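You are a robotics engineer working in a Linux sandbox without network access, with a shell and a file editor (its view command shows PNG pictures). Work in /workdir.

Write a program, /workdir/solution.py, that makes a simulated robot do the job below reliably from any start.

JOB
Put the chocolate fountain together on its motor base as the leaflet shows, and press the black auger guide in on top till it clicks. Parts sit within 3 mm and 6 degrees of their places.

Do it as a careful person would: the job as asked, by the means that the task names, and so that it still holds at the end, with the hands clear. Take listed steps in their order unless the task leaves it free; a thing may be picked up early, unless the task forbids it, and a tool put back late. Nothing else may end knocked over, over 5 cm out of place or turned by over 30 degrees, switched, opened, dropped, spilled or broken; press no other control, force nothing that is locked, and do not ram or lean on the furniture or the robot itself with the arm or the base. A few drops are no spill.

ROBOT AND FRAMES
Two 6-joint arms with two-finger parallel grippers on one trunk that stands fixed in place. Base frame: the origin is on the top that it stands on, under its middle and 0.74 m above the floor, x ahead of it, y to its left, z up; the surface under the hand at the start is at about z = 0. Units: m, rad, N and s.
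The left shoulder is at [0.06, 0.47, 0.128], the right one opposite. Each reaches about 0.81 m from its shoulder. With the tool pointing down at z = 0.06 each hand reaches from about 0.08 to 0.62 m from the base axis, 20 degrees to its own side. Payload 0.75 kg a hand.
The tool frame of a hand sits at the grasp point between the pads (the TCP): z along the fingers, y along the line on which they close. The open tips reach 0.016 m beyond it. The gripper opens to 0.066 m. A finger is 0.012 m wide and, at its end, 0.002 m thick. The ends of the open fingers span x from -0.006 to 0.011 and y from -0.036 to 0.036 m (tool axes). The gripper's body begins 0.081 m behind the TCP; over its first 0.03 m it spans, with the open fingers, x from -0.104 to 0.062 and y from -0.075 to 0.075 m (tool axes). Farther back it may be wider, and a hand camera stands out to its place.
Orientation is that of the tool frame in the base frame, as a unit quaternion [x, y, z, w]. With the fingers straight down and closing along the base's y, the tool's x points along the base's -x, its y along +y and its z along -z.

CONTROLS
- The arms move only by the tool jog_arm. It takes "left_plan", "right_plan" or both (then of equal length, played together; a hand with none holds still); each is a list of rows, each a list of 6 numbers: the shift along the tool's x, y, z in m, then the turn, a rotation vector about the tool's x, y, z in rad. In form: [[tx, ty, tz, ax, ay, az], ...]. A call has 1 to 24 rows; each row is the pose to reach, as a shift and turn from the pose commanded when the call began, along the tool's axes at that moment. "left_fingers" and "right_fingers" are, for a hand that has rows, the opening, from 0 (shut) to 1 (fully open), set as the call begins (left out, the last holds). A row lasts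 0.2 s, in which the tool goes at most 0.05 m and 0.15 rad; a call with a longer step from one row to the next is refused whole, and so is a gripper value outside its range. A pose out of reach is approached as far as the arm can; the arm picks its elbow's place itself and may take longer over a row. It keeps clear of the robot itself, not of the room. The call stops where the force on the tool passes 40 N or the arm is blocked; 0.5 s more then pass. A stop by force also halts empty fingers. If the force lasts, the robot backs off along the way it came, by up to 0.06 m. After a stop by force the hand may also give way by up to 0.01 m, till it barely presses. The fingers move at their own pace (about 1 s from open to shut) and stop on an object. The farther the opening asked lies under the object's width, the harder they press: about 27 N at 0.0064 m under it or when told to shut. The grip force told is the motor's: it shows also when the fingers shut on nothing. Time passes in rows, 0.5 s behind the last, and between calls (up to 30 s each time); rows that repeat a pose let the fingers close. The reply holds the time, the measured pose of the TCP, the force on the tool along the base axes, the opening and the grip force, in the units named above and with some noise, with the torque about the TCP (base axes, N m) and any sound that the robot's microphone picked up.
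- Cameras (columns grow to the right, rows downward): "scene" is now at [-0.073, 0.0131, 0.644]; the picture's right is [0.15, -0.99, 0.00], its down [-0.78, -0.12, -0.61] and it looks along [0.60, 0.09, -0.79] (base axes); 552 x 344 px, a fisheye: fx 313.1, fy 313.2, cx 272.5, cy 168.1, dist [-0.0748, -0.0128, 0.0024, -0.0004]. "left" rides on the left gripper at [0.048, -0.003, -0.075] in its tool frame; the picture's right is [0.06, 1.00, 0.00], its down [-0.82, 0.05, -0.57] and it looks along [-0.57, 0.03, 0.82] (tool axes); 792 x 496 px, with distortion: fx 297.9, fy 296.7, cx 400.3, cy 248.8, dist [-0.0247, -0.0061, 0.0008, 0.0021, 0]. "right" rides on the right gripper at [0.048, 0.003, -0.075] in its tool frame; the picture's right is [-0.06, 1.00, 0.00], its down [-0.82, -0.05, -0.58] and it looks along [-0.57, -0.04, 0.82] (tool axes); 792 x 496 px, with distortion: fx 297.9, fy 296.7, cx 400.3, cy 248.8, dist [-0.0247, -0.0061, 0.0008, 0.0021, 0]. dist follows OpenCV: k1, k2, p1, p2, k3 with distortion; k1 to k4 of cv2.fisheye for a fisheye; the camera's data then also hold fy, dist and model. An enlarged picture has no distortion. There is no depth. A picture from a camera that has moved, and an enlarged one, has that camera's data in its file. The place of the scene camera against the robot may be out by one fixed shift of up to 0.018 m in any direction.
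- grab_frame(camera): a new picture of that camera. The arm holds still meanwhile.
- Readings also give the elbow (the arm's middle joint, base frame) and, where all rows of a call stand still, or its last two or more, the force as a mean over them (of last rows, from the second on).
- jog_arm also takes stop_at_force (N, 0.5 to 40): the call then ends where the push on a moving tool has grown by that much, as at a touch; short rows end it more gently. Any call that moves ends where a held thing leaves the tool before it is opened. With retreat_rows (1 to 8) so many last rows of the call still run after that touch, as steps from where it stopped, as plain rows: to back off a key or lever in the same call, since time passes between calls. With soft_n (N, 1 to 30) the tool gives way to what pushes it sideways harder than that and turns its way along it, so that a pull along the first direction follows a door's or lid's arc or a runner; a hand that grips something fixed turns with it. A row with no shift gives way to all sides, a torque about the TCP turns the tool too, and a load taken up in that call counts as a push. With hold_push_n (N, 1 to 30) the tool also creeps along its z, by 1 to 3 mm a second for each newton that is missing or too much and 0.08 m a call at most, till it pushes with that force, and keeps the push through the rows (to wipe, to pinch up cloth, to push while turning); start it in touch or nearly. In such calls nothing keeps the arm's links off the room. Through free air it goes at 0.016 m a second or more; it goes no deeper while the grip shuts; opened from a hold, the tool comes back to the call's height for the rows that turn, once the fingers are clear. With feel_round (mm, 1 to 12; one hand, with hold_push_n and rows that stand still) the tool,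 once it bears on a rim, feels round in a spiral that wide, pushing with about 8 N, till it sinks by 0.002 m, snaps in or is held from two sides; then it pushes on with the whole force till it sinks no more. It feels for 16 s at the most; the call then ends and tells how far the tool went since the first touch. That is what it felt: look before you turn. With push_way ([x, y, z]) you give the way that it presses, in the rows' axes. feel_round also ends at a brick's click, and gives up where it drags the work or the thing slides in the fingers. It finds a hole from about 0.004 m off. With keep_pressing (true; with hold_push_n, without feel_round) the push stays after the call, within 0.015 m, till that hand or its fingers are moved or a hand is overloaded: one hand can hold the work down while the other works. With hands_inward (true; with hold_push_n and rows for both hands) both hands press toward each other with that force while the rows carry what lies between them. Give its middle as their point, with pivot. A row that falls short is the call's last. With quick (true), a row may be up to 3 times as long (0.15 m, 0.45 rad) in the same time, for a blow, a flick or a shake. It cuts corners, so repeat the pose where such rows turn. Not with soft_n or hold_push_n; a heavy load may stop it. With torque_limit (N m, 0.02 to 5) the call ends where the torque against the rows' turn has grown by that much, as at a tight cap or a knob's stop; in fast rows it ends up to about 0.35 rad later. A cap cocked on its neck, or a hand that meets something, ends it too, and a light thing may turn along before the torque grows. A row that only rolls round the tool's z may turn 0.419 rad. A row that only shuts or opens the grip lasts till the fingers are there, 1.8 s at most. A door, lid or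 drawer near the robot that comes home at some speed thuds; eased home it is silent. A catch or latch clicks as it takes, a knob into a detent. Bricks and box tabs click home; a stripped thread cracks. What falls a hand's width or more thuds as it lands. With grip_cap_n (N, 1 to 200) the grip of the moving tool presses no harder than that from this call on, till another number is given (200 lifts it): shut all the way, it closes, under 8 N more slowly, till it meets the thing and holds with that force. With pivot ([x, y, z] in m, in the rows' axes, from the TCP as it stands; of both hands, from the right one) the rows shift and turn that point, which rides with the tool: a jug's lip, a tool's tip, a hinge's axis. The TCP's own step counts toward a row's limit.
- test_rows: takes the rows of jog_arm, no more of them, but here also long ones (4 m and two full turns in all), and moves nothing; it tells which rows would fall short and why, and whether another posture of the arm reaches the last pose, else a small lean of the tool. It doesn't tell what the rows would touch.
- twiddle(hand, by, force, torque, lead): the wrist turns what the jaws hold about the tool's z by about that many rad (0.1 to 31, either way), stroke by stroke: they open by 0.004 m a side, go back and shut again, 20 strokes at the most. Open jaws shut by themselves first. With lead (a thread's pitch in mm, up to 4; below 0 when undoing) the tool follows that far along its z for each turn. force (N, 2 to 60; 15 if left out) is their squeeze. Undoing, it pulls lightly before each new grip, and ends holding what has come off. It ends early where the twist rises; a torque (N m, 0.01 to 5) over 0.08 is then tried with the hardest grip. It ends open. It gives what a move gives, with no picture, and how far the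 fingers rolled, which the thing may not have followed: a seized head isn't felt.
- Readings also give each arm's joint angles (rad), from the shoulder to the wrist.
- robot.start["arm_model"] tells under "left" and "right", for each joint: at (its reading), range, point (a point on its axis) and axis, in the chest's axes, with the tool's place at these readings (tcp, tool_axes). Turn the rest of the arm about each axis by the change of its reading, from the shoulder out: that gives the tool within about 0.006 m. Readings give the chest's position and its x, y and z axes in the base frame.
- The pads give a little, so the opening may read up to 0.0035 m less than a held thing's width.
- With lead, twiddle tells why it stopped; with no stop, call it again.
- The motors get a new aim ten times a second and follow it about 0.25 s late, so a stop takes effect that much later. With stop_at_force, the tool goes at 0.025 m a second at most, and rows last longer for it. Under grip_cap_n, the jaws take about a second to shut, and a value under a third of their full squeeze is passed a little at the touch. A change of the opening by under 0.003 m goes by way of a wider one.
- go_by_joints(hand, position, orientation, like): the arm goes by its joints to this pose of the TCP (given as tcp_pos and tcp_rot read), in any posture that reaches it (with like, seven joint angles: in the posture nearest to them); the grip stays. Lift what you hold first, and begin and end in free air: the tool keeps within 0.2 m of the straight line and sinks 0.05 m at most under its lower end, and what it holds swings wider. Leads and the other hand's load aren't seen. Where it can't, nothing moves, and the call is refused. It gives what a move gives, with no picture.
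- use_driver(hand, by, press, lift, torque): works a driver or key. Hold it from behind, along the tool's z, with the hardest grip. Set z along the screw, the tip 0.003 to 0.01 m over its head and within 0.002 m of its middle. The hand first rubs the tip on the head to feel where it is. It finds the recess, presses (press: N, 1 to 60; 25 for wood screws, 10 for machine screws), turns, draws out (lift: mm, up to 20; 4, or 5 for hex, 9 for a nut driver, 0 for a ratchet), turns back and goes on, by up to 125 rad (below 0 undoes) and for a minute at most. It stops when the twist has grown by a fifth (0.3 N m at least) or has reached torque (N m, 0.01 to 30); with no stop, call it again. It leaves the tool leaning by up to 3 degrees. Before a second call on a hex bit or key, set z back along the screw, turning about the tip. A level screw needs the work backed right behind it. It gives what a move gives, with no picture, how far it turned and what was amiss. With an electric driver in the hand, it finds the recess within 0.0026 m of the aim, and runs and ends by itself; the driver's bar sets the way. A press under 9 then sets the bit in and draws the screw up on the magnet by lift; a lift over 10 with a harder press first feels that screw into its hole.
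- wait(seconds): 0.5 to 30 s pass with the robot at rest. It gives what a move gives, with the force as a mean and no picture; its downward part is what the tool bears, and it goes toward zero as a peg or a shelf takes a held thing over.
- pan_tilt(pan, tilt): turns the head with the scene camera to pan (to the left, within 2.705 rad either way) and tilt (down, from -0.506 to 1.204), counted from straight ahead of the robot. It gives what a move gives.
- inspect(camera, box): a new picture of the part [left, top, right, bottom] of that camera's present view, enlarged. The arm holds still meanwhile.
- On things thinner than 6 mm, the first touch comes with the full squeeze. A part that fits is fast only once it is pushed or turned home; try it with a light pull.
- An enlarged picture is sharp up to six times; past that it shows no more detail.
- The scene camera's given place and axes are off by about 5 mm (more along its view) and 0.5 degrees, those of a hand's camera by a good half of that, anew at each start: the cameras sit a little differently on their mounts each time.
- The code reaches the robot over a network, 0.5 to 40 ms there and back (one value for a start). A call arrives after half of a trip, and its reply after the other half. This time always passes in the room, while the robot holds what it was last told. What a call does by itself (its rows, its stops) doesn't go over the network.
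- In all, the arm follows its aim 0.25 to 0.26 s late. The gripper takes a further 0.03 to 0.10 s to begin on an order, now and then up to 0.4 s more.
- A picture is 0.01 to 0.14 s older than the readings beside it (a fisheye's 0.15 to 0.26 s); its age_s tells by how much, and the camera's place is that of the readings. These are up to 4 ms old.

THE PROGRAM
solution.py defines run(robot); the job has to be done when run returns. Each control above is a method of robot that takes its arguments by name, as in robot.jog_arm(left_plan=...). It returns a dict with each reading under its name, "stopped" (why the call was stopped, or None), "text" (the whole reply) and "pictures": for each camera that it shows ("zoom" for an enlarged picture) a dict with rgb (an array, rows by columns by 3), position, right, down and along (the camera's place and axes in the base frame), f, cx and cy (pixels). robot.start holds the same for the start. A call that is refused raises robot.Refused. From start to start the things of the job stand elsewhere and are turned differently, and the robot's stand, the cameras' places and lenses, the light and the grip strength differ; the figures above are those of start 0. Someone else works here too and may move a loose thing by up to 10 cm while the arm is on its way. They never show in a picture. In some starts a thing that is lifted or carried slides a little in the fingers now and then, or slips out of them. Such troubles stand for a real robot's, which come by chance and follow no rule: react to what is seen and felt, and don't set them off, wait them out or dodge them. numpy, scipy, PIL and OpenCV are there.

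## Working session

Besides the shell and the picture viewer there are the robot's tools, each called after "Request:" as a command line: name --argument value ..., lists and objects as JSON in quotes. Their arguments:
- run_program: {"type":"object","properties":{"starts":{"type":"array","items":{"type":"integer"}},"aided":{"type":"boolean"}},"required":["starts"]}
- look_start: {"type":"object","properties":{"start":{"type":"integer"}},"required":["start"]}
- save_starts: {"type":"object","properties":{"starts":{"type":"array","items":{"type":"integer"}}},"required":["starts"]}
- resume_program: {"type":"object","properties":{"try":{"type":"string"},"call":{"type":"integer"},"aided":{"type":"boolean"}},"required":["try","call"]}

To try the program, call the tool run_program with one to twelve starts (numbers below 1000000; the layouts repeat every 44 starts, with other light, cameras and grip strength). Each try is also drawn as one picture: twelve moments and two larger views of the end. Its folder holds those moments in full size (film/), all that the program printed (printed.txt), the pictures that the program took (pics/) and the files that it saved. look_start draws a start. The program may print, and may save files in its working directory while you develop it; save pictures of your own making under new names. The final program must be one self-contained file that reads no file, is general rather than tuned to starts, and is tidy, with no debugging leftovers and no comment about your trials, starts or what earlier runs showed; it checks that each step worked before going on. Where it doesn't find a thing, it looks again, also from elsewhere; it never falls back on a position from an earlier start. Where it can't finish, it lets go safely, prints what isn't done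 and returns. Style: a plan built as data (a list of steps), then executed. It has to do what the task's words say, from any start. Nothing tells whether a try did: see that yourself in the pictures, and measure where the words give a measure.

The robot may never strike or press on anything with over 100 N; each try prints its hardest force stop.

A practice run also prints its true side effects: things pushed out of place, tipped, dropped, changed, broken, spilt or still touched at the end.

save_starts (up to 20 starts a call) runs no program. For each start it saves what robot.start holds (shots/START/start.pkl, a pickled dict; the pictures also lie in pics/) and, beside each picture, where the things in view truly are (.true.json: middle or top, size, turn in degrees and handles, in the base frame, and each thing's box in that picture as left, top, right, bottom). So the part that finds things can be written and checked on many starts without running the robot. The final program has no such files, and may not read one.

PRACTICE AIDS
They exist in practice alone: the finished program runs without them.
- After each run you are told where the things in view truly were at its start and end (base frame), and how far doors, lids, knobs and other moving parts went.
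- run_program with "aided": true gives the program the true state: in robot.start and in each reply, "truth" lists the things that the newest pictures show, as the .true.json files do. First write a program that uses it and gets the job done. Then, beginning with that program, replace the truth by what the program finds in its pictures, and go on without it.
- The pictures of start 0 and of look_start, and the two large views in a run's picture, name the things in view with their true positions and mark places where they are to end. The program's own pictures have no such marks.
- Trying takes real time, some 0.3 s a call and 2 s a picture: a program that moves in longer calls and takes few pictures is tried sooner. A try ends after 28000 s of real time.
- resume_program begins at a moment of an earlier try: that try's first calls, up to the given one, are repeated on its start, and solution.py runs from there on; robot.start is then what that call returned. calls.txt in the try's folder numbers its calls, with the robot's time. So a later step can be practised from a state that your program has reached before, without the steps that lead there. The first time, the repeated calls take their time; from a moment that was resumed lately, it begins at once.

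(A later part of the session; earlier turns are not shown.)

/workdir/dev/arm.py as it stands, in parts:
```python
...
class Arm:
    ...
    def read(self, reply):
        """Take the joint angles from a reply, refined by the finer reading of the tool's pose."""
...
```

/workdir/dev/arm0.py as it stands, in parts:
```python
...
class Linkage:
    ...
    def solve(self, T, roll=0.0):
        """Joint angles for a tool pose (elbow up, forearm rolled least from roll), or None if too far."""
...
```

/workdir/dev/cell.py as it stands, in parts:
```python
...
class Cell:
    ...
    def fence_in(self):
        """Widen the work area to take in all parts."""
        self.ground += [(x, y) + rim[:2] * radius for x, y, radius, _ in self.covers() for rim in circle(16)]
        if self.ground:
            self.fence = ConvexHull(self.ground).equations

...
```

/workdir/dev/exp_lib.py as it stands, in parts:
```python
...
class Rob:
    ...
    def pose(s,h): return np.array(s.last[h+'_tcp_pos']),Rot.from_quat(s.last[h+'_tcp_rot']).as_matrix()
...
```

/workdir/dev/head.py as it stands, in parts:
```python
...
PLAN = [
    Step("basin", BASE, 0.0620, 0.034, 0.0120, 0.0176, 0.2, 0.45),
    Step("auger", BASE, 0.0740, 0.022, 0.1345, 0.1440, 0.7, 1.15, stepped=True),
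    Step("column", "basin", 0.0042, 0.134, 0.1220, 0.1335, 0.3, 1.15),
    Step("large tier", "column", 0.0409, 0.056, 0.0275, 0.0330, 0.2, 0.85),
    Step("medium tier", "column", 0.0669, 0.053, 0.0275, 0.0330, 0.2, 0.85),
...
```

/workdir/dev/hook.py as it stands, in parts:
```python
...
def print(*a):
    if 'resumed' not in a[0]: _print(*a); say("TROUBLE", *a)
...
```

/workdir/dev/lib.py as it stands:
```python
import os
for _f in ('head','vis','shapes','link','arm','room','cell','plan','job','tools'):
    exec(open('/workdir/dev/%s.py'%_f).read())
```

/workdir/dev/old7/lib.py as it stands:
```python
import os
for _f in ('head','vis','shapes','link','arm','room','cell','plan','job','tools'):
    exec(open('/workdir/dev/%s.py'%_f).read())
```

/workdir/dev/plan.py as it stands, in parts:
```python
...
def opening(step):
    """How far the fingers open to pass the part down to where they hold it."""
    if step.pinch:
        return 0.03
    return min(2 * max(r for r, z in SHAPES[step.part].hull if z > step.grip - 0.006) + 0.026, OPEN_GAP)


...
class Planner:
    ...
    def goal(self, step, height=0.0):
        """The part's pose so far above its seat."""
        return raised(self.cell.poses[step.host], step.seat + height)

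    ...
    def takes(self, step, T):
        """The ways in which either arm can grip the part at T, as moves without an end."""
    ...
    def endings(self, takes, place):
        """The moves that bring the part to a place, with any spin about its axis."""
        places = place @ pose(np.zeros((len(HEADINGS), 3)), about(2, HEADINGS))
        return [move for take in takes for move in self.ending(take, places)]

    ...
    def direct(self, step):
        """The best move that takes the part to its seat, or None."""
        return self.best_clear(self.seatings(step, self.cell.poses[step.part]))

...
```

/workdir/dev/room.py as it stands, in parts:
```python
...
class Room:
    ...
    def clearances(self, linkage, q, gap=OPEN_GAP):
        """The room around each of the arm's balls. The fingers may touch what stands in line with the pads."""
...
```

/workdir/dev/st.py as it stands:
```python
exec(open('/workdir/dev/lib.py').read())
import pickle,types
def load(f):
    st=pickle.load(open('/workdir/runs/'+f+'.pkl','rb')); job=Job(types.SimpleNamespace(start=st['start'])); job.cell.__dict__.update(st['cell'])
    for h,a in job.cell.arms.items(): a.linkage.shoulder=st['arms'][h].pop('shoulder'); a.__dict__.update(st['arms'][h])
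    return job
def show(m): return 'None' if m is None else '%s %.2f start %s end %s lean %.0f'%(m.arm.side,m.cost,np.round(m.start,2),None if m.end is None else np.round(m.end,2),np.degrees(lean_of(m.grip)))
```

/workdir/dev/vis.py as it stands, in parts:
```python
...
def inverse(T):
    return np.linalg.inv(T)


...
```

```bash
cd /workdir/dev; cat job.py
```

```text
# ---------------------------------------------------------------- the job

Region = namedtuple("Region", "radius height")
TABLE_MIDDLE = (0.27, 0.0, 0.05)
POSTS = [(0.25, 0.0), (0.33, 0.18), (0.1, 0.24)]
PUSH = 7
TRIES = 7


class Job:
    """Carries out the steps. While a part is in a hand, move is the move under way, with the grip as last seen."""

    def __init__(self, robot):
        self.robot = robot
        self.cell = Cell(robot)
        self.planner = Planner(self.cell)
        self.move = self.origin = None

    @property
    def clicked(self):
        return any(arm.clicked for arm in self.cell.arms.values())

    # -- moving about

    def travel(self, arm, goal):
        cell, move = self.cell, self.move
        unknown = [] if "column" in cell.poses and "auger" in cell.poses else [(0.25, 0.0, 0.45, 0.16)]
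        room = cell.room(arm, [move.step.part] if move else [], unknown)
        load = (move.grip, SHAPES[move.step.part]) if move and move.arm is arm else None
        path = room.route(arm.linkage, arm.joints, goal, arm.gap, load)
        if path is None:
            raise Trouble(f"there is no clear way for the {arm.side} arm")
        cell.fixes[arm.side] = np.eye(4)
        arm.go(path)

    def stand_by(self, arm, point=None, post=POSTS[0]):
        """Raise the hand to a post, so far ahead of its shoulder and inward, to look at a point or else the tower."""
        if point is None:
            point = along(self.cell.poses[BASE], 0.16) if BASE in self.cell.poses else TABLE_MIDDLE
        wrist = arm.linkage.shoulder + (post[0], -np.sign(arm.linkage.shoulder[1]) * post[1], 0.32)
        way = point - wrist
        lean = np.clip(np.arctan2(np.hypot(*way[:2]) - 0.03, -way[2] - 0.135) - 0.55, 0.2, 0.85)
        R = tool_axes(np.arctan2(way[1], way[0]), lean)
        goal = arm.linkage.solve(pose(wrist + R[:, 2] * arm.linkage.hand, R))
        if abs(goal - arm.joints).max() > 0.12:
            self.travel(arm, np.clip(goal, *arm.linkage.limits))
        if arm.gap < OPEN_GAP - 0.003:
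            arm.set_gap(OPEN_GAP)

    def withdraw(self):
        for arm in sorted(self.cell.arms.values(), key=lambda arm: arm.tool[2, 3]):
            self.stand_by(arm)

    def rise(self, arm):
        """Lift the empty hand clear of what stands around it."""
        tips = arm.tool @ pose(PADS)
        lift = max(self.cell.top_near([(*tips[:2, 3], 0.05)]), 0.02) + 0.045 - tips[2, 3]
        if lift > 0:
            way = self.planner.way_down(tips[:3, 3], 0.02, 0.03, lift)
            arm.go(arm.path_through(pose(PADS), [pose(shift) @ tips for shift in way[::-1]]), 0.35)

    # -- finding parts

    def search(self, names, falls):
        """Search for parts with the scene camera, then with each hand's camera from one post after another."""
        cell = self.cell
        for post, side in [(None, "scene"), *itertools.product(POSTS, cell.arms)]:
            if all(name in cell.poses for name in names):
                return
            if post is None:
                cell.search(names, side, falls)
                continue
            with contextlib.suppress(Trouble):
                self.stand_by(cell.arms[side], TABLE_MIDDLE, post)
                if BASE in cell.poses:
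                    cell.train_on_tower(cell.arms[side], BASE)
                cell.search(names, side, falls)
            self.stand_by(cell.arms[side])

    def see_on_tower(self, step, watcher, starts):
        """The best fit of the part near any of these poses on the tower, with the hands clear."""
        cell, shape, goal = self.cell, SHAPES[step.part], self.planner.goal(step)
        cell.settle()
        rise = max(T[2, 3] for T in starts) - goal[2, 3]
        region = Region(max(shape.radius, 0.035), shape.height + rise + 0.04)
        views = [cell.look(camera, region, raised(goal, -0.03), 0.01) for camera in ("scene", watcher.side)]
        for view in views:
            cell.anchor(view, step.host)
        others = cell.bodies([step.part])
        fit = seek(views, shape, starts, (0.007,) * 3, FREE, others)
        return fit._replace(pose=blend(views, shape, fit.pose, fit.pose, FREE, others).pose)

    def locate(self, step):
        """Find the step's part anew, and all other loose parts that are no longer where they were."""
        cell, name, shape = self.cell, step.part, SHAPES[step.part]
        last = cell.poses.pop(name, None)
        cell.follow_tower(step.host)
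        before, goal = dict(cell.poses), self.planner.goal(step)
        loose = [other for other in SHAPES if other not in cell.tower]
        for other in set(loose) & set(before):
            if cell.confirm(other, "scene", before[other], 0.008) is False:
                del cell.poses[other]
        if last is not None and shape.span(last)[0] < 0.02:
            cell.confirm(name, "scene", last, 0.012)
        elif last is None or np.linalg.norm(last[:2, 3] - goal[:2, 3]) < 0.06:
            watcher = min(cell.arms.values(), key=lambda arm: np.linalg.norm(arm.tool[:2, 3] - goal[:2, 3]))
            cell.train_on_tower(watcher, step.host)
            starts = [start for height in np.arange(0, step.entry + 0.006, 0.012)
                      for T in spun(raised(goal, height), shape) for start in tilted(T, shape, 0.12)]
            fit = self.see_on_tower(step, watcher, starts)
            if fit.score > SEEN:
                cell.poses[name] = fit.pose
        self.search(loose, falls=True)
        cell.poses = {**before, **cell.poses}
        if name not in cell.poses:
            raise Trouble(f"the {name} isn't to be seen")

    # -- taking a part

    def look_before_grip(self, arm, step, half):
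        """See the part from the hand that is to take it, which learns its errors from that. Gives the hold's frame."""
        cell, name, shape, T = self.cell, step.part, SHAPES[step.part], self.cell.poses[step.part]
        cell.settle()
        view = cell.look(arm.side, shape, T, half + 0.005)
        starts = tilted(T, shape, 0.05) if half > 0.01 else [T]
        fit = seek([view], shape, starts, (half,) * 3, FREE, cell.bodies([name]))
        if fit.score < (SEEN if half > 0.01 else FAINT):
            raise Trouble(f"the {name} isn't where it was")
        local, on_table = inverse(arm.tool) @ fit.pose, tilt_of(T) < 0.1 and T[2, 3] < 0.02
        arm.correct(local, T, (0.005, 0.005, 0.0007, 0.004, 0.004) if on_table else (0.006, 0.006, 0.005, 0.05, 0.05))
        cell.poses[name] = arm.tool @ local
        return cell.poses[name] @ pose(UP * step.grip)

    def approach(self, move):
        """Bring the open fingers round the part."""
        arm, step, pads = move.arm, move.step, move.grip @ pose(UP * move.step.grip)
        self.travel(arm, move.start)
        arm.gauge()
        hold = self.look_before_grip(arm, step, 0.028)
        if opening(step) < OPEN_GAP:
            arm.set_gap(opening(step))
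        if move.way[1:]:
            arm.go(arm.path_through(pads, [pose(shift) @ hold for shift in move.way[1:]]), 0.35)
        aside = pose(unit(arm.tool[:3, 0] * (-1, -1, 0)) * 0.022 * (step.part == "basin"))
        arm.bring(pads, aside @ raised(hold, self.planner.hover(step, self.cell.poses[step.part])), 0.004)
        hold = self.look_before_grip(arm, step, 0.008)
        arm.go(arm.path_through(pads, [aside @ raised(hold, 0.002), hold]), 0.25)
        for attempt in range(4):
            hold = self.look_before_grip(arm, step, 0.007)
            miss = way_to(arm.tool @ pads, hold)[:3]
            if np.linalg.norm(miss[:2]) < 0.0025 and -0.0015 < miss[2] < (0.001 if step.stepped else 0.0025):
                return
            if attempt < 3:
                arm.land(pads, hold)
        if np.linalg.norm(miss) > 0.004:
            raise Trouble(f"the fingers don't get round the {step.part}")

    def pick(self, move):
        """Take the part and lift it clear."""
        arm, step = move.arm, move.step
        self.approach(move)
        origin = self.cell.poses[step.part]
        grip = inverse(arm.tool) @ origin
        arm.shut(step.pinch)
        if not arm.holds:
            raise Trouble(f"the fingers missed the {step.part}")
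        self.move, self.origin = move._replace(grip=grip), origin
        arm.go(arm.path_through(grip, [pose(shift) @ origin for shift in move.way[::-1]]), 0.35)
        self.check_grip()
        if apply(inverse(self.move.grip), PADS)[2] > step.top + 0.001:
            raise Trouble(f"the {step.part} has slid too far in the fingers")

    def note_grip(self, T):
        """The held part has been seen at T."""
        self.cell.poses[self.move.step.part] = T
        self.move = self.move._replace(grip=inverse(self.move.arm.tool) @ T)

    def held_pose(self):
        """Where the held part should be, once the arm is at rest."""
        self.cell.settle()
        self.note_grip(self.move.arm.tool @ self.move.grip)
        if not self.move.arm.holds:
            raise Trouble(f"the {self.move.step.part} has slipped out")
        return self.cell.poses[self.move.step.part]

    def check_grip(self):
        """See from the hand's own camera how the part sits in the fingers."""
        T, cell, arm, step = self.held_pose(), self.cell, self.move.arm, self.move.step
        shape, others = SHAPES[step.part], cell.bodies([step.part])
        fit = seek([cell.look(arm.side, shape, T, 0.015)], shape, tilted(T, shape, 0.05), (0.008,) * 3, FREE, others)
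        if fit.score < PLAIN:
            turns = about(0 if step.pinch else 1, np.linspace(-1.6, 1.6, 41))
            swings = pose(np.tile(PADS, (len(turns), 1)), turns) @ pose(-PADS)
            view = cell.look(arm.side, shape, T, 0.02 + step.grip)
            swung = seek([view], shape, list(arm.tool @ swings @ self.move.grip), (0.012,) * 3, FREE, others)
            if swung.score > max(fit.score + 0.1, SEEN):
                fit = swung
        if fit.score < FAINT:
            raise Trouble(f"the {step.part} doesn't show in the hand")
        self.note_grip(fit.pose)

    def redirect(self, places):
        """Plan the rest of the move anew, to one of these places."""
        take = self.move._replace(start=self.move.arm.joints)
        move = self.planner.best_clear([move for place in places for move in self.planner.endings([take], place)])
        if move is None:
            raise Trouble(f"the {take.step.part} can't be brought to its place as it is held")
        self.move = move._replace(start=self.move.start)

    def carry(self):
        """Bring the held part above the move's place and in line with it, also if it swings in the fingers."""
        arm, axis = self.move.arm, self.move.place[:3, 2]
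        for _ in range(3):
            if self.move.step.pinch or (arm.linkage.tool(self.move.end) @ self.move.grip)[:3, 2] @ axis < 0.97:
                self.redirect([self.move.place])
            self.travel(arm, self.move.end)
            arm.gauge()
            self.check_grip()
            if (arm.tool @ self.move.grip)[:3, 2] @ axis > 0.96:
                return
        raise Trouble(f"the {self.move.step.part} keeps swinging in the fingers")

    # -- putting a part on

    def sight(self, half):
        """See the held part against the tower with all three cameras. Gives the step from its seat to it."""
        T, cell, arm, step = self.held_pose(), self.cell, self.move.arm, self.move.step
        shape, goal = SHAPES[step.part], self.planner.goal(step)
        below = np.clip(T[2, 3] - goal[2, 3], 0, 0.06) + 0.03
        region = Region(max(shape.radius, 0.035), shape.height + below)
        views = [cell.look(camera, region, raised(T, -below), half + 0.005)
                 for camera in ("scene", cell.other(arm).side, arm.side)]
        shown = [cell.anchor(view, step.host, span) for view, span in zip(views, (0, 0, half))]
        if not any(shown):
            raise Trouble("the tower isn't where it was")
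        views, others = views if shown[2] else views[:2], cell.bodies([step.part])
        rough = seek(views, shape, tilted(T, shape, 0.04) if half > 0.01 else [T], (half,) * 3, FREE, others)
        fit = blend(views, shape, rough.pose, T, (half,) * 3 + (0.1, 0.1, 0.4), others)
        if fit.score < FAINT:
            self.check_grip()
        else:
            noise = np.sqrt(np.diag(fit.spread))[:5] + (0.0005, 0.0005, 0.0005, 0.005, 0.005)
            arm.correct(self.move.grip, fit.pose, noise)
            self.note_grip(fit.pose)
        return way_to(goal, cell.poses[step.part])

    def line_up(self, height):
        """Bring the held part right above its seat, at this height."""
        for _ in range(3):
            self.move.arm.bring(self.move.grip, self.planner.goal(self.move.step, height), 0.001)
            off = self.sight(0.005)
            if np.linalg.norm(off[:2]) < 0.0012 and abs(off[2] - height) < 0.003 and np.linalg.norm(off[3:]) < 0.02:
                return

    def seat(self):
        """Lower the part onto its seat with a light push. Where it catches, line it up anew and feel round."""
        arm, step, goal = self.move.arm, self.move.step, self.planner.goal(self.move.step)
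        self.sight(0.018)
        arm.bring(self.move.grip, raised(goal, self.planner.clear_height(step.part, goal) - 0.012), 0.003)
        height, caught = step.entry, 0
        while caught < 6:
            self.line_up(height)
            arm.press(PUSH - 3 * (step.click and not caught), 3.6, **(dict(feel_round=3) if caught % 2 else {}))
            reached = self.sight(0.007)[2]
            if reached < 0.003 + 0.002 * step.click:
                return
            caught += height - reached < 0.04
            height = min(reached + 0.005, step.entry)
        raise Trouble(f"the {step.part} doesn't go on")

    def let_go(self):
        arm, step = self.move.arm, self.move.step
        self.move = None
        if step.pinch:
            arm.shed()
        else:
            arm.set_gap(min(opening(step), arm.gap + 0.02))
        self.rise(arm)

    def set_down(self, place):
        """Lower the held part onto a place on the table and let go."""
        arm, name = self.move.arm, self.move.step.part
        way = self.planner.way_down(place[:3, 3], SHAPES[name].radius, 0.035, 0.06)
        for shift in way[1:] + [UP * 0.02]:
            arm.bring(self.move.grip, pose(shift) @ place, 0.002)
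        arm.press(3, 2.6)
        T = arm.tool @ self.move.grip
        rights = tilt_of(place) < max(SHAPES[name].rights, default=0.0) + 0.1
        self.cell.poses[name] = upright(T, place[2, 3] * standing(T)) if rights else T
        self.let_go()

    def seated(self, step):
        """Whether the part was last seen in its place, having clicked if it is to."""
        miss = way_to(self.cell.poses[step.part], self.planner.goal(step))
        in_place = np.linalg.norm(miss[:3]) < 0.0028 and np.linalg.norm(miss[3:]) < 0.08
        return in_place and (self.clicked or not step.click)

    # -- the steps

    def prepare(self, _attempt):
        """Draw the arms back and find the parts."""
        cell = self.cell
        for arm in cell.arms.values():
            arm.aim_at(arm.q - (0, 0.015, 0.01, 0, 0, 0))
            self.stand_by(arm, TABLE_MIDDLE)
        cell.turn_head()
        for arm in cell.arms.values():
            cell.calibrate_hand(arm)
        self.search(list(SHAPES), falls=False)
        if BASE not in cell.poses:
            raise Trouble(f"the {BASE} isn't to be seen")

    def fetch(self, step):
        """Get the part into a hand that can put it on, with the other hand's camera trained on the tower."""
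        for _ in range(4):
            move = self.planner.direct(step)
            if move:
                self.cell.train_on_tower(self.cell.other(move.arm), step.host)
                self.pick(move)
                return
            move = self.planner.detour(step)
            if move is None:
                break
            self.pick(move)
            self.carry()
            self.set_down(self.move.place)
            self.withdraw()
            self.locate(step)
        raise Trouble(f"the {step.part} is out of reach")

    def fit_part(self, step):
        """Put the part on, and see that it sits in its place with the hands clear."""
        cell = self.cell
        self.withdraw()
        cell.follow_tower(step.host)
        self.fetch(step)
        arm = self.move.arm
        self.carry()
        self.seat()
        if step.click:
            arm.press_to_click(np.arange(10, 37, 3))
            if not self.clicked:
                raise Trouble(f"the {step.part} doesn't click")
        self.let_go()
        self.withdraw()
        fit = self.see_on_tower(step, cell.other(arm), [cell.poses[step.part]])
        cell.poses[step.part] = fit.pose
        if fit.score < FAINT or not self.seated(step):
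            raise Trouble(f"the {step.part} doesn't sit in its place")

    def put_back(self):
        """Take the held part back to where it was, or else to a free place on the table."""
        T, arm, step = self.held_pose(), self.move.arm, self.move.step
        if step.click and self.clicked:
            self.let_go()
            return
        lift = self.planner.clear_height(step.part, T, 0.0)
        arm.go(arm.path_through(self.move.grip, [raised(T, lift)]), 0.35)
        back = SHAPES[step.part].span(self.origin)[0] < 0.02
        if not back:
            self.redirect(self.planner.free_places(step))
        self.travel(arm, self.move.start if back else self.move.end)
        self.set_down(self.origin if back else self.move.place)

    def clear_hands(self):
        """Empty both hands and draw them back."""
        self.cell.settle()
        if self.move and not self.move.arm.holds:
            self.move = None
        for arm in self.cell.arms.values():
            if not (self.move and self.move.arm is arm):
                if arm.gap < OPEN_GAP - 0.003:
                    arm.set_gap(arm.gap + 0.02)
                self.rise(arm)
                self.stand_by(arm)
        if self.move:
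            self.put_back()
        self.withdraw()

    def put_on(self, step, attempt):
        """One try at a step. Each further try begins with empty hands and a new look at everything."""
        cell = self.cell
        if not attempt:
            for arm in cell.arms.values():
                arm.clicked = False
        if attempt or step.part not in cell.poses:
            self.clear_hands()
            self.locate(step)
        if not self.seated(step):
            if step.click and self.clicked:
                raise Trouble(f"the {step.part} has clicked, but doesn't show in its place")
            self.fit_part(step)
        cell.poses[step.part] = aligner(cell.poses[step.part], self.planner.goal(step)) @ cell.poses[step.part]
        cell.tower.append(step.part)

    def give_up(self, attempt):
        """Leave off with empty hands. A part that can't be taken back is lowered onto what is below it."""
        if attempt > 1 and self.move and self.move.arm.holds:
            for _ in range(4):
                self.move.arm.press(3, 4.6)
            self.let_go()
        self.clear_hands()

    def persist(self, action, *arguments):
        """Try an action till it goes through. Tells whether it did."""
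        for attempt in range(TRIES):
            try:
                action(*arguments, attempt)
                return True
            except (Trouble, ValueError, self.robot.Refused) as trouble:
                print(f"Trouble: {trouble}.")
        return False


def run(robot):
    job, steps = Job(robot), list(PLAN)
    if job.persist(job.prepare):
        while steps and job.persist(job.put_on, steps[0]):
            steps.pop(0)
    if steps:
        job.persist(job.give_up)
        print(f"Not done: {', '.join(step.part for step in steps)}.")
    else:
        print("Done: all parts sit in their places, and the auger guide has clicked.")
```

```bash
cd /workdir/dev; cat cell.py; ls ../runs/051_start34 ../runs/052_start34 | head -40
```

```text
# ---------------------------------------------------------------- looking

# How far a fitted pose may lie from where it was sought, in shift and in turn.
STANDING = (0.004, 0.004, 0.002, 0.004, 0.004, 0.2)
FALLEN = (0.008, 0.008, 0.006, 0.06, 0.06, 0.06)
ON_TOWER = (0.003, 0.003, 0.0003, 0.004, 0.004, 1e-4)


def spun(T, shape):
    """T with each of the spins about its axis that the shape has to be tried at."""
    return [T @ pose(np.zeros(3), about(2, spin)) for spin in shape.spins]


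def tilted(T, shape, angle, sides=6):
    """T itself and T tilted by this angle to so many sides, about the shape's middle."""
    middle = UP * shape.height / 2
    return [T] + [T @ pose(middle, turn(axis * angle)) @ pose(-middle) for axis in circle(sides)]


def swayed(T, camera):
    """T as it would seem to stand if the camera were turned by a few degrees to any side."""
    return [camera @ pose(np.zeros(3), turn(axis * 0.045 * ring)) @ inverse(camera) @ T
            for ring in range(4) for axis in circle(max(6 * ring, 1))]


def fallen(shape):
    """The poses in which the shape can lie on the table or lean on something."""
    tilts = [*shape.falls, *(np.arange(0.5, 1.5, 0.17) if shape.height > 0.1 else (0.15, 0.3))]
    return [T for tilt in tilts
            for T in shape.resting(about(2, np.arange(48 if tilt < 3 else 1) * np.pi / 24) @ about(1, tilt))]


def aligner(T, goal):
    """The motion that puts T's origin and axis on those of the goal."""
    return nudged(T, way_to(T, goal)) @ inverse(T)


def upright(T, height=0.0):
    """T stood upright at this height, keeping its spin."""
    return pose(np.r_[T[:2, 3], height], turn(turn_between(T[:3, 2], UP)) @ T[:3, :3])


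class Cell:
    """The robot with its cameras, and where the parts are known to be."""

    def __init__(self, robot):
        self.robot = robot
        self.arms = {side: Arm(robot, side) for side in ("left", "right")}
        self.lenses = dict(robot.start["pictures"])
        self.scene = camera_pose(self.lenses["scene"])
        self.fixes = {camera: np.eye(4) for camera in ("scene", "left", "right")}
        self.poses = {}
        self.tower = [BASE]
        self.first_edges = None
        self.ground, self.fence = [], np.array([[1.0, 0.0, -0.5]])

    def other(self, arm):
        return self.arms["right" if arm.side == "left" else "left"]

    def camera(self, name):
        if name == "scene":
            return self.fixes[name] @ self.scene
        arm = self.arms[name]
        return self.fixes[name] @ arm.tool @ inverse(arm.mount_error) @ arm.mount

    def settle(self):
        reply = self.robot.wait(seconds=0.5)
        for arm in self.arms.values():
            arm.read(reply)

    def picture(self, name, box):
        return self.robot.inspect(camera=name, box=[int(round(edge)) for edge in box])["pictures"]["zoom"]

    def view(self, name, picture):
        given = camera_pose(picture)
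        return View(picture, self.fixes[name] @ (given if name == "scene" else self.arms[name].true_camera(given)))

    def look(self, name, shape, T, margin):
        """An enlarged view of the shape at T with a margin around it."""
        lens = self.lenses[name]
        size = np.array(lens["rgb"].shape[1::-1])
        ring = circle(12) * (shape.radius + margin)
        points = apply(inverse(self.camera(name)) @ T, np.vstack([ring - UP * margin,
                                                                  ring + UP * (shape.height + margin)]))
        angle = np.arctan2(np.linalg.norm(points[:, :2], axis=1), points[:, 2])
        bent = angle * (1 + lens["dist"][0] * angle ** 2) if name == "scene" else np.tan(np.minimum(angle, 1.3))
        pixels = unit(points[:, :2]) * bent[:, None] * lens["f"] + (lens["cx"], lens["cy"])
        low, high = np.clip([pixels.min(0), pixels.max(0)], 0, size)
        middle, half = (low + high) / 2, np.maximum((high - low) / 2, size / 14)
        return self.view(name, self.picture(name, np.r_[np.maximum(middle - half, 0), np.minimum(middle + half, size)]))

    def overview(self, name):
        """All that a camera shows of the table, put together from enlarged pictures."""
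        if name == "scene":
            boxes = [(u - 75, v - 75, u + 75, v + 75) for u in (140, 265, 390) for v in (110, 235)]
        else:
            boxes = [(u, v, u + 416, v + 260) for u in (0, 376) for v in (0, 236)]
        return self.view(name, joined([self.picture(name, box) for box in boxes], 800 if name == "scene" else 550))

    def bodies(self, without=()):
        """All that may hide a part: the other parts and the arms."""
        return ([(Balls(arm.balls()), np.eye(4)) for arm in self.arms.values()]
                + [(SHAPES[name], T) for name, T in self.poses.items() if name not in without])

    def calibrate_hand(self, arm):
        """Find how the hand's camera sits on its mount, from where the open fingertips show."""
        picture = self.picture(arm.side, (200, 110, 600, 360))
        view = View(picture, inverse(arm.nominal.tool(arm.q)) @ camera_pose(picture))
        fit = seek([view], Fingertips(), [np.eye(4)], (0.009,) * 3, (0.004,) * 3 + (0.002,) * 3)
        if fit.score > SEEN:
            arm.mount_error = fit.pose
        return fit.score > SEEN

    def candidates(self, view, name, starts, step=0.003):
        """The fits of the part that show best when the starts are moved over the free table, best first."""
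        shape, found = SHAPES[name], []
        shifts, others = grid(0.06, 0.06, 0, step), self.bodies([name])
        for x, y, T in itertools.product(np.arange(-0.06, 0.55, 0.12), np.arange(-0.42, 0.55, 0.12), starts):
            found += peaks([view], shape, pose([x, y, 0]) @ T, shifts, step, [], -300)
        taken = self.covers([name, "basin" * ("basin" in self.tower), STAND * (name == "auger")])
        centres, reach = taken[:, :2], taken[:, 2] + 0.6 * shape.radius
        free = [(score, T) for score, T in found
                if (np.linalg.norm(along(T, shape.height / 2)[:2] - centres, axis=1) > reach).all()]
        fits = [refine([view], shape, T, np.maximum(FALLEN if tilt_of(T) else STANDING, 0.004), others, step + 0.001)
                for _, T in sorted(free, key=lambda peak: -peak[0])[:min(8 + len(starts) // 2, 40)]]
        shown = [fit for fit in fits if fit.count > max(20, 0.4 * len(outline(view, shape, fit.pose, margin=-300)[0]))]
        return sorted(shown, key=lambda fit: -fit.score)

    def confirm(self, name, camera, T, half, least=SEEN):
        """Look closely for a part that should rest near T, and note its pose if it is there.

        Tells whether it is, or None if that can't be seen."""
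        shape, others = SHAPES[name], self.bodies([name])
        view = self.look(camera, shape, T, half + 0.005)
        if len(outline(view, shape, T, others)[0]) < 40:
            return None
        fits = []
        for end in tilted(T, shape, np.pi, int(lying(T) or np.pi in shape.falls)):
            sigma = FALLEN if 0.1 < tilt_of(T) < 3 else STANDING
            fits.append(seek([view], shape, spun(end, shape), (half, half, 0), sigma, others))
        fit = max(fits, key=lambda fit: fit.score)
        if fit.score <= least:
            return False
        self.poses[name] = upright(fit.pose, shape.span(T)[0]) if tilt_of(fit.pose) < 0.1 else fit.pose
        return True

    def find(self, name, camera, view, starts):
        """Search an overview for the part in any of these attitudes, and look closely at a find that stands out."""
        shape, fits = SHAPES[name], self.candidates(view, name, starts)
        middles = [along(fit.pose, shape.height / 2) for fit in fits]
        rivals = [fit.score for fit, middle in zip(fits, middles)
                  if np.linalg.norm(middle - middles[0]) > 0.02 + shape.height / 2]
        if fits and fits[0].score > max(rivals, default=0) + 0.05:
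            T = fits[0].pose
            self.confirm(name, camera, upright(T) if tilt_of(T) < 0.1 else T, 0.008 + 0.022 * lying(T), SURE)

    def search(self, names, camera, falls):
        """Search the table with one camera for parts whose places aren't known; with falls, also fallen over."""
        view = self.overview(camera)
        if not self.poses and camera == "scene":
            self.level_scene(view)
            self.first_edges = view.field(1)
        for name in sorted(names, key=lambda name: -SHAPES[name].radius):
            if name == "auger" and name not in self.poses and STAND in self.poses:
                self.confirm(name, camera, raised(self.poses[STAND], SHAPES[STAND].height), 0.005)
            if name not in self.poses:
                self.find(name, camera, view, [np.eye(4)])
        for name in names:
            if falls and name not in self.poses:
                if camera == "scene":
                    view.forget(self.first_edges)
                self.find(name, camera, view, fallen(SHAPES[name]))
        self.fence_in()

    def level_scene(self, view):
        """Correct the scene camera's height and tilt by the two widest parts, which stand on the table."""
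        for name in ("basin", BASE):
            found = self.candidates(view, name, [pose(UP * height) for height in (-0.016, 0.0, 0.016)], 0.005)
            if found:
                close = self.look("scene", SHAPES[name], found[0].pose, 0.012)
                fit = seek([close], SHAPES[name], [found[0].pose], (0.012,) * 3, (0.02,) * 6, self.bodies([name]))
                if fit.score > SEEN:
                    self.poses[name] = fit.pose
        if self.poses:
            mean = np.mean(list(self.poses.values()), axis=0)
            table = pose(mean[:3, 3], turn(turn_between(UP, unit(mean[:3, 2]))))
            self.fixes["scene"] = upright(table) @ inverse(table)
            view.camera = self.fixes["scene"] @ view.camera
            self.poses = {name: upright(self.fixes["scene"] @ T) for name, T in self.poses.items()}

    def turn_head(self):
        self.robot.pan_tilt(pan=0.0, tilt=1.0)
        self.scene = camera_pose(self.picture("scene", (0, 0, 200, 200)))

    def covers(self, without=()):
        """Upright cylinders (x, y, radius, top) that cover the parts."""
        return np.array([cylinder for name, T in self.poses.items() if name not in without
                         for cylinder in SHAPES[name].cover(T)]).reshape(-1, 4)

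    def top_near(self, cylinders, without=()):
        """The height of the tallest part that reaches into any of the cylinders."""
        own, others = np.array(cylinders)[:, None], self.covers(without)
        near = np.linalg.norm(own[..., :2] - others[:, :2], axis=2) < own[..., 2] + others[:, 2]
        return others[near.any(0), 3].max(initial=0.0)

    def fence_in(self):
        """Widen the work area to take in all parts."""
        self.ground += [(x, y) + rim[:2] * radius for x, y, radius, _ in self.covers() for rim in circle(16)]
        if self.ground:
            self.fence = ConvexHull(self.ground).equations

    def room(self, arm, without=(), extra=()):
        """The room for an arm's moves, leaving out the parts named and taking in the extra cylinders."""
        cylinders = [(*self.scene[:2, 3], 0.04, 0.8), (*self.scene[:2, 3], 0.06, 0.04), *extra, *self.covers(without)]
        for x, y, _ in (each.nominal.shoulder for each in self.arms.values()):
            cylinders += [(x, y, 0.115, 0.025), (x, y, 0.08, 0.085), (x, y, 0.05, 0.16)]
        return Room(cylinders, self.fence, self.other(arm).balls())

    def tower_body(self, host):
        """The host part with all that has been put on after it, in the host's frame."""
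        names = [name for name in self.tower[self.tower.index(host):] if name != "auger" or "column" not in self.tower]
        return names, Stack([(SHAPES[name], inverse(self.poses[host]) @ self.poses[name]) for name in names])

    def follow_tower(self, host):
        """Note where the tower stands now, as the scene camera sees it."""
        (names, body), T = self.tower_body(host), self.poses[host]
        for half in (0.007, 0.11):
            view = self.look("scene", body, T, half + 0.005)
            fit = seek([view], body, [T], (half, half, 0), ON_TOWER, self.bodies(names))
            shift = (fit.pose[:3, 3] - T[:3, 3]) * (1, 1, 0)
            if fit.score > (FAINT if half > 0.01 and np.linalg.norm(shift) < 0.004 else PLAIN):
                for name in self.tower:
                    self.poses[name] = pose(shift) @ self.poses[name]
                return
        raise Trouble("the tower doesn't show")

    def train_on_tower(self, arm, host):
        """Correct a watching hand's camera so that it sees the tower where the scene camera does."""
        self.settle()
        self.fixes[arm.side] = fix = np.eye(4)
        for foot, margin, half in ((BASE, 0.06, 0.018), (host, 0.012, 0.008)):
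            (names, body), T = self.tower_body(foot), self.poses[foot]
            view = self.look(arm.side, body, T, margin)
            starts = swayed(T, self.camera(arm.side)) if half > 0.01 else [T]
            fit = seek([view], body, starts, (half,) * 3, (0.02,) * 3 + (0.06, 0.06, 1e-4), self.bodies(names))
            if fit.score < SEEN:
                raise Trouble(f"the {arm.side} hand's camera doesn't see the tower")
            self.fixes[arm.side] = fix = aligner(fit.pose, T) @ fix
        seen = inverse(fix @ arm.tool) @ T
        arm.correct(seen, T, (0.002, 0.002, 0.002, 0.004, 0.004))
        self.fixes[arm.side] = aligner(arm.tool @ seen, T)

    def anchor(self, view, host, half=0.0):
        """Correct a view's camera so that it sees the tower where that is known to stand. Tells whether it shows."""
        (names, body), T = self.tower_body(host), self.poses[host]
        sigma = (FREE[:5] if half else (0.002,) * 3 + (0.01, 0.01)) + (1e-4,)
        if half:
            fit = seek([view], body, [T], (half,) * 3, sigma, self.bodies(names))
        else:
            fit = refine([view], body, T, sigma, self.bodies(names), 0.003)
        shows = fit.score > SEEN and fit.count > 50
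        view.anchor, view.doubt = T[:3, 3], fit.spread if shows else np.diag(np.square(sigma))
        if shows:
            view.camera = aligner(fit.pose, T) @ view.camera
        return shows
../runs/051_start34:

../runs/052_start34:
calls.txt
dbg
dbg.txt
edges.npy
film
film.png
pics
printed.txt
solution.py
state_135.pkl
state_219.pkl
state_24.pkl
state_272.pkl
state_363.pkl
state_414.pkl
state_462.pkl
state_78.pkl
```

```bash
cd /workdir/dev; cat > t24.py <<'E'
exec(open('/workdir/dev/st.py').read())
job=load('052_start34/state_363'); cell,pl=job.cell,job.planner; step=PLAN[5]
print('scene at',cell.scene[:3,3], 'small at',cell.poses['small tier'][:3,3], {k:np.round(v[:3,3],3) for k,v in cell.poses.items()})
for xy in ((0.087,-0.148),(-0.008,-0.125)):
    T=cell.poses['small tier']=pose([*xy,0]); cell.fence_in()
    print(xy,'direct',show(pl.direct(step)))
    for m in sorted(pl.takes(step,T),key=lambda m:m.cost)[:40]:
        e=pl.endings([m],pl.goal(step)); tool=T@inverse(m.grip); q=m.arm.linkage.solve(tool)
        room=cell.room(m.arm,[step.part]); c=room.clearances(m.arm.linkage,q,opening(step))
        print('  ',show(m),'total',e and round(e[0].cost,2),'knee %.2f'%(q[2]-m.arm.linkage.bend),'room %.0f ball %d'%(c.min()*1e3,c.argmin()))
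E
python3 t24.py; ls -la ../runs/051_start34 ../runs/051_start33 | head -30
```

```text
scene at [-0.0788 -0.0001  0.6366] small at [ 0.0954 -0.1413 -0.    ] {'basin': array([0.302, 0.11 , 0.062]), 'motor base': array([0.302, 0.11 , 0.   ]), 'large tier': array([0.302, 0.11 , 0.107]), 'medium tier': array([0.302, 0.11 , 0.133]), 'small tier': array([ 0.095, -0.141, -0.   ]), 'auger stand': array([ 0.11 ,  0.305, -0.   ]), 'crown': array([ 0.147,  0.141, -0.   ]), 'column': array([0.302, 0.11 , 0.066]), 'auger guide': array([ 0.182, -0.045, -0.   ]), 'auger': array([0.302, 0.11 , 0.074])}
(0.087, -0.148) direct left 0.22 start [-1.52  0.71  0.98 -0.    1.03 -0.  ] end [-0.91  0.    1.44 -0.15  1.31  0.37] lean 24
   right 0.00 start [ 1.52 -0.14  2.19  0.    0.95  0.  ] end None lean 8 total [] knee 2.09 room 25 ball 4
   right 0.04 start [ 1.52 -0.05  2.08  0.    1.11 -0.  ] end None lean 0 total [] knee 1.99 room 27 ball 4
   left 0.05 start [-1.52  0.71  0.98 -0.    1.03 -0.  ] end None lean 24 total 0.22 knee 0.89 room 24 ball 11
   left 0.14 start [-1.52  0.86  0.67  0.    1.33  0.  ] end None lean 16 total 0.27 knee 0.64 room 25 ball 11
   right 0.15 start [ 1.52  0.04  1.98 -0.    1.26  0.  ] end None lean -8 total [] knee 1.88 room 27 ball 0
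   right 0.16 start [ 1.47 -0.22  2.29  0.12  0.81 -0.39] end None lean 16 total [] knee 2.20 room 21 ball 4
   left 0.18 start [-1.52  0.61  1.2   0.    0.77 -0.  ] end None lean 32 total 0.38 knee 1.09 room 20 ball 13
   right 0.39 start [ 1.52  0.14  1.88 -0.    1.41  0.  ] end None lean -16 total [] knee 1.77 room 27 ball 3
   left 0.45 start [-1.45  0.57  1.34 -0.38  0.59  0.58] end None lean 40 total 0.6 knee 1.21 room 27 ball 7
   right 0.74 start [ 1.52  0.23  1.78  0.    1.55 -0.  ] end None lean -24 total [] knee 1.67 room 26 ball 3
   right 0.77 start [ 1.29 -0.2   2.3   0.47  0.86 -1.3 ] end None lean 24 total [] knee 2.20 room 17 ball 6
   right 1.21 start [1.52 0.33 1.69 0.   1.68 0.  ] end None lean -32 total [] knee 1.56 room 24 ball 5
   right 1.23 start [ 1.17 -0.04  2.18  0.62  1.14 -1.97] end None lean 32 total [] knee 2.07 room 27 ball 0
   left 1.23 start [-1.44  0.53  1.48 -0.69  0.41  0.88] end None lean 48 total 1.87 knee 1.34 room 26 ball 23
   right 1.57 start [ 1.09  0.01  2.2   0.75  1.2  -2.12] end None lean 40 total 1.85 knee 2.07 room 27 ball 7
   left 1.76 start [-1.41  0.84  0.76 -0.34  1.29 -2.19] end None lean -24 total 2.13 knee 0.70 room 27 ball 0
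   right 1.80 start [1.44 0.41 1.62 0.12 1.8  0.17] end None lean -40 total 3.25 knee 1.48 room 27 ball 0
   left 1.85 start [-1.47  0.88  0.63 -0.15  1.39 -2.55] end None lean -16 total 2.23 knee 0.61 room 27 ball 0
   right 1.87 start [ 1.12  0.26  1.93  0.63  1.56 -2.44] end None lean 48 total 2.17 knee 1.78 room 27 ball 0
   left 2.09 start [-1.35  0.91  0.67 -0.53  1.38 -1.87] end None lean -32 total 2.57 knee 0.61 room 27 ball 7
   right 2.61 start [1.43 0.5  1.54 0.14 1.93 0.16] end None lean -48 total 3.87 knee 1.39 room 18 ball 15
   left 3.01 start [-1.31  0.86  0.81 -0.69  1.29 -1.74] end None lean -40 total 3.52 knee 0.71 room 11 ball 16
   left 3.81 start [-1.44  0.52  1.51 -0.72  0.39 -2.22] end None lean -48 total 4.36 knee 1.36 room 23 ball 15
(-0.008, -0.125) direct left 0.47 start [-1.61  0.84  0.7  -0.21  1.41  0.87] end [-0.95  0.09  1.29 -0.06  1.48  0.21] lean 16
   right 0.04 start [ 1.81 -0.12  2.19 -0.    0.79  0.  ] end None lean 16 total [] knee 2.09 room 21 ball 4
   right 0.09 start [ 1.85 -0.03  2.06 -0.09  0.99  0.61] end None lean 8 total [] knee 1.96 room 24 ball 16
   right 0.15 start [ 1.8   0.04  1.97 -0.    1.13  0.52] end None lean 0 total [] knee 1.86 room 20 ball 16
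   right 0.28 start [1.76 0.13 1.87 0.07 1.27 0.46] end None lean -8 total [] knee 1.76 room 19 ball 22
   left 0.33 start [-1.61  0.84  0.7  -0.21  1.41  0.87] end None lean 16 total 0.47 knee 0.66 room 21 ball 19
   left 0.35 start [-1.57  0.74  0.92 -0.34  1.22  0.97] end None lean 24 total 0.57 knee 0.84 room 21 ball 19
   right 0.39 start [ 1.81 -0.19  2.3   0.    0.61 -0.  ] end None lean 24 total [] knee 2.20 room 14 ball 6
   left 0.54 start [-1.54  0.68  1.08 -0.5   1.08  1.1 ] end None lean 32 total 0.7 knee 0.97 room 24 ball 19
   right 0.62 start [1.64 0.11 1.91 0.27 1.25 1.04] end None lean -16 total [] knee 1.80 room 26 ball 26
   left 0.88 start [-1.5   0.64  1.21 -0.7   0.97  1.28] end None lean 40 total 1.05 knee 1.08 room 27 ball 7
   right 0.95 start [1.58 0.16 1.88 0.38 1.32 0.94] end None lean -24 total [] knee 1.76 room 27 ball 7
   right 1.12 start [ 1.49 -0.03  2.18  0.67  0.99 -1.74] end None lean 32 total [] knee 2.06 room 27 ball 7
   left 1.33 start [-1.43  0.76  1.06 -0.88  1.2   1.58] end None lean 48 total 2.09 knee 0.92 room 27 ball 0
   right 1.42 start [1.56 0.29 1.75 0.39 1.52 0.7 ] end None lean -32 total [] knee 1.62 room 20 ball 26
   left 1.50 start [-1.6   0.82  0.76 -0.22  1.39 -2.26] end None lean -16 total 1.85 knee 0.70 room 21 ball 26
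   right 1.52 start [ 1.41  0.09  2.09  0.76  1.2  -2.08] end None lean 40 total 1.89 knee 1.96 room 27 ball 0
   left 1.55 start [-1.54  0.84  0.76 -0.39  1.39 -1.92] end None lean -24 total 1.94 knee 0.70 room 27 ball 0
   right 1.82 start [ 1.44  0.34  1.8   0.64  1.58 -2.39] end None lean 48 total 2.13 knee 1.65 room 27 ball 7
   left 1.93 start [-1.5   0.79  0.89 -0.55  1.29 -1.81] end None lean -32 total 2.35 knee 0.80 room 27 ball 7
   right 1.95 start [1.53 0.36 1.7  0.46 1.62 0.66] end None lean -40 total 3.42 knee 1.56 room 23 ball 26
   left 2.17 start [-1.67  0.89  0.59 -0.04  1.52 -2.87] end None lean -8 total 2.34 knee 0.59 room 17 ball 22
   left 2.51 start [-1.46  0.77  0.99 -0.71  1.23 -1.68] end None lean -40 total 2.97 knee 0.88 room 27 ball 0
   right 2.67 start [1.49 0.44 1.65 0.53 1.72 0.63] end None lean -48 total 3.92 knee 1.50 room 23 ball 15
   left 3.35 start [-1.42  0.97  0.67 -0.84  1.52 -1.51] end None lean -48 total 3.86 knee 0.56 room 21 ball 16
../runs/051_start33:
total 8
drwxr-xr-x   2 agent agent 4096 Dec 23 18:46 .
drwxr-xr-x 164 agent agent 4096 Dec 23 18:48 ..

../runs/051_start34:
total 8
drwxr-xr-x   2 agent agent 4096 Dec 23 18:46 .
drwxr-xr-x 164 agent agent 4096 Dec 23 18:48 ..
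051 unaided (dev/old9) 30-41: 11/12; 34 failed: small tier moved to (-0.008,-0.125), fingers don't get round it
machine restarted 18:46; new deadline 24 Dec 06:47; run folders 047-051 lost
```

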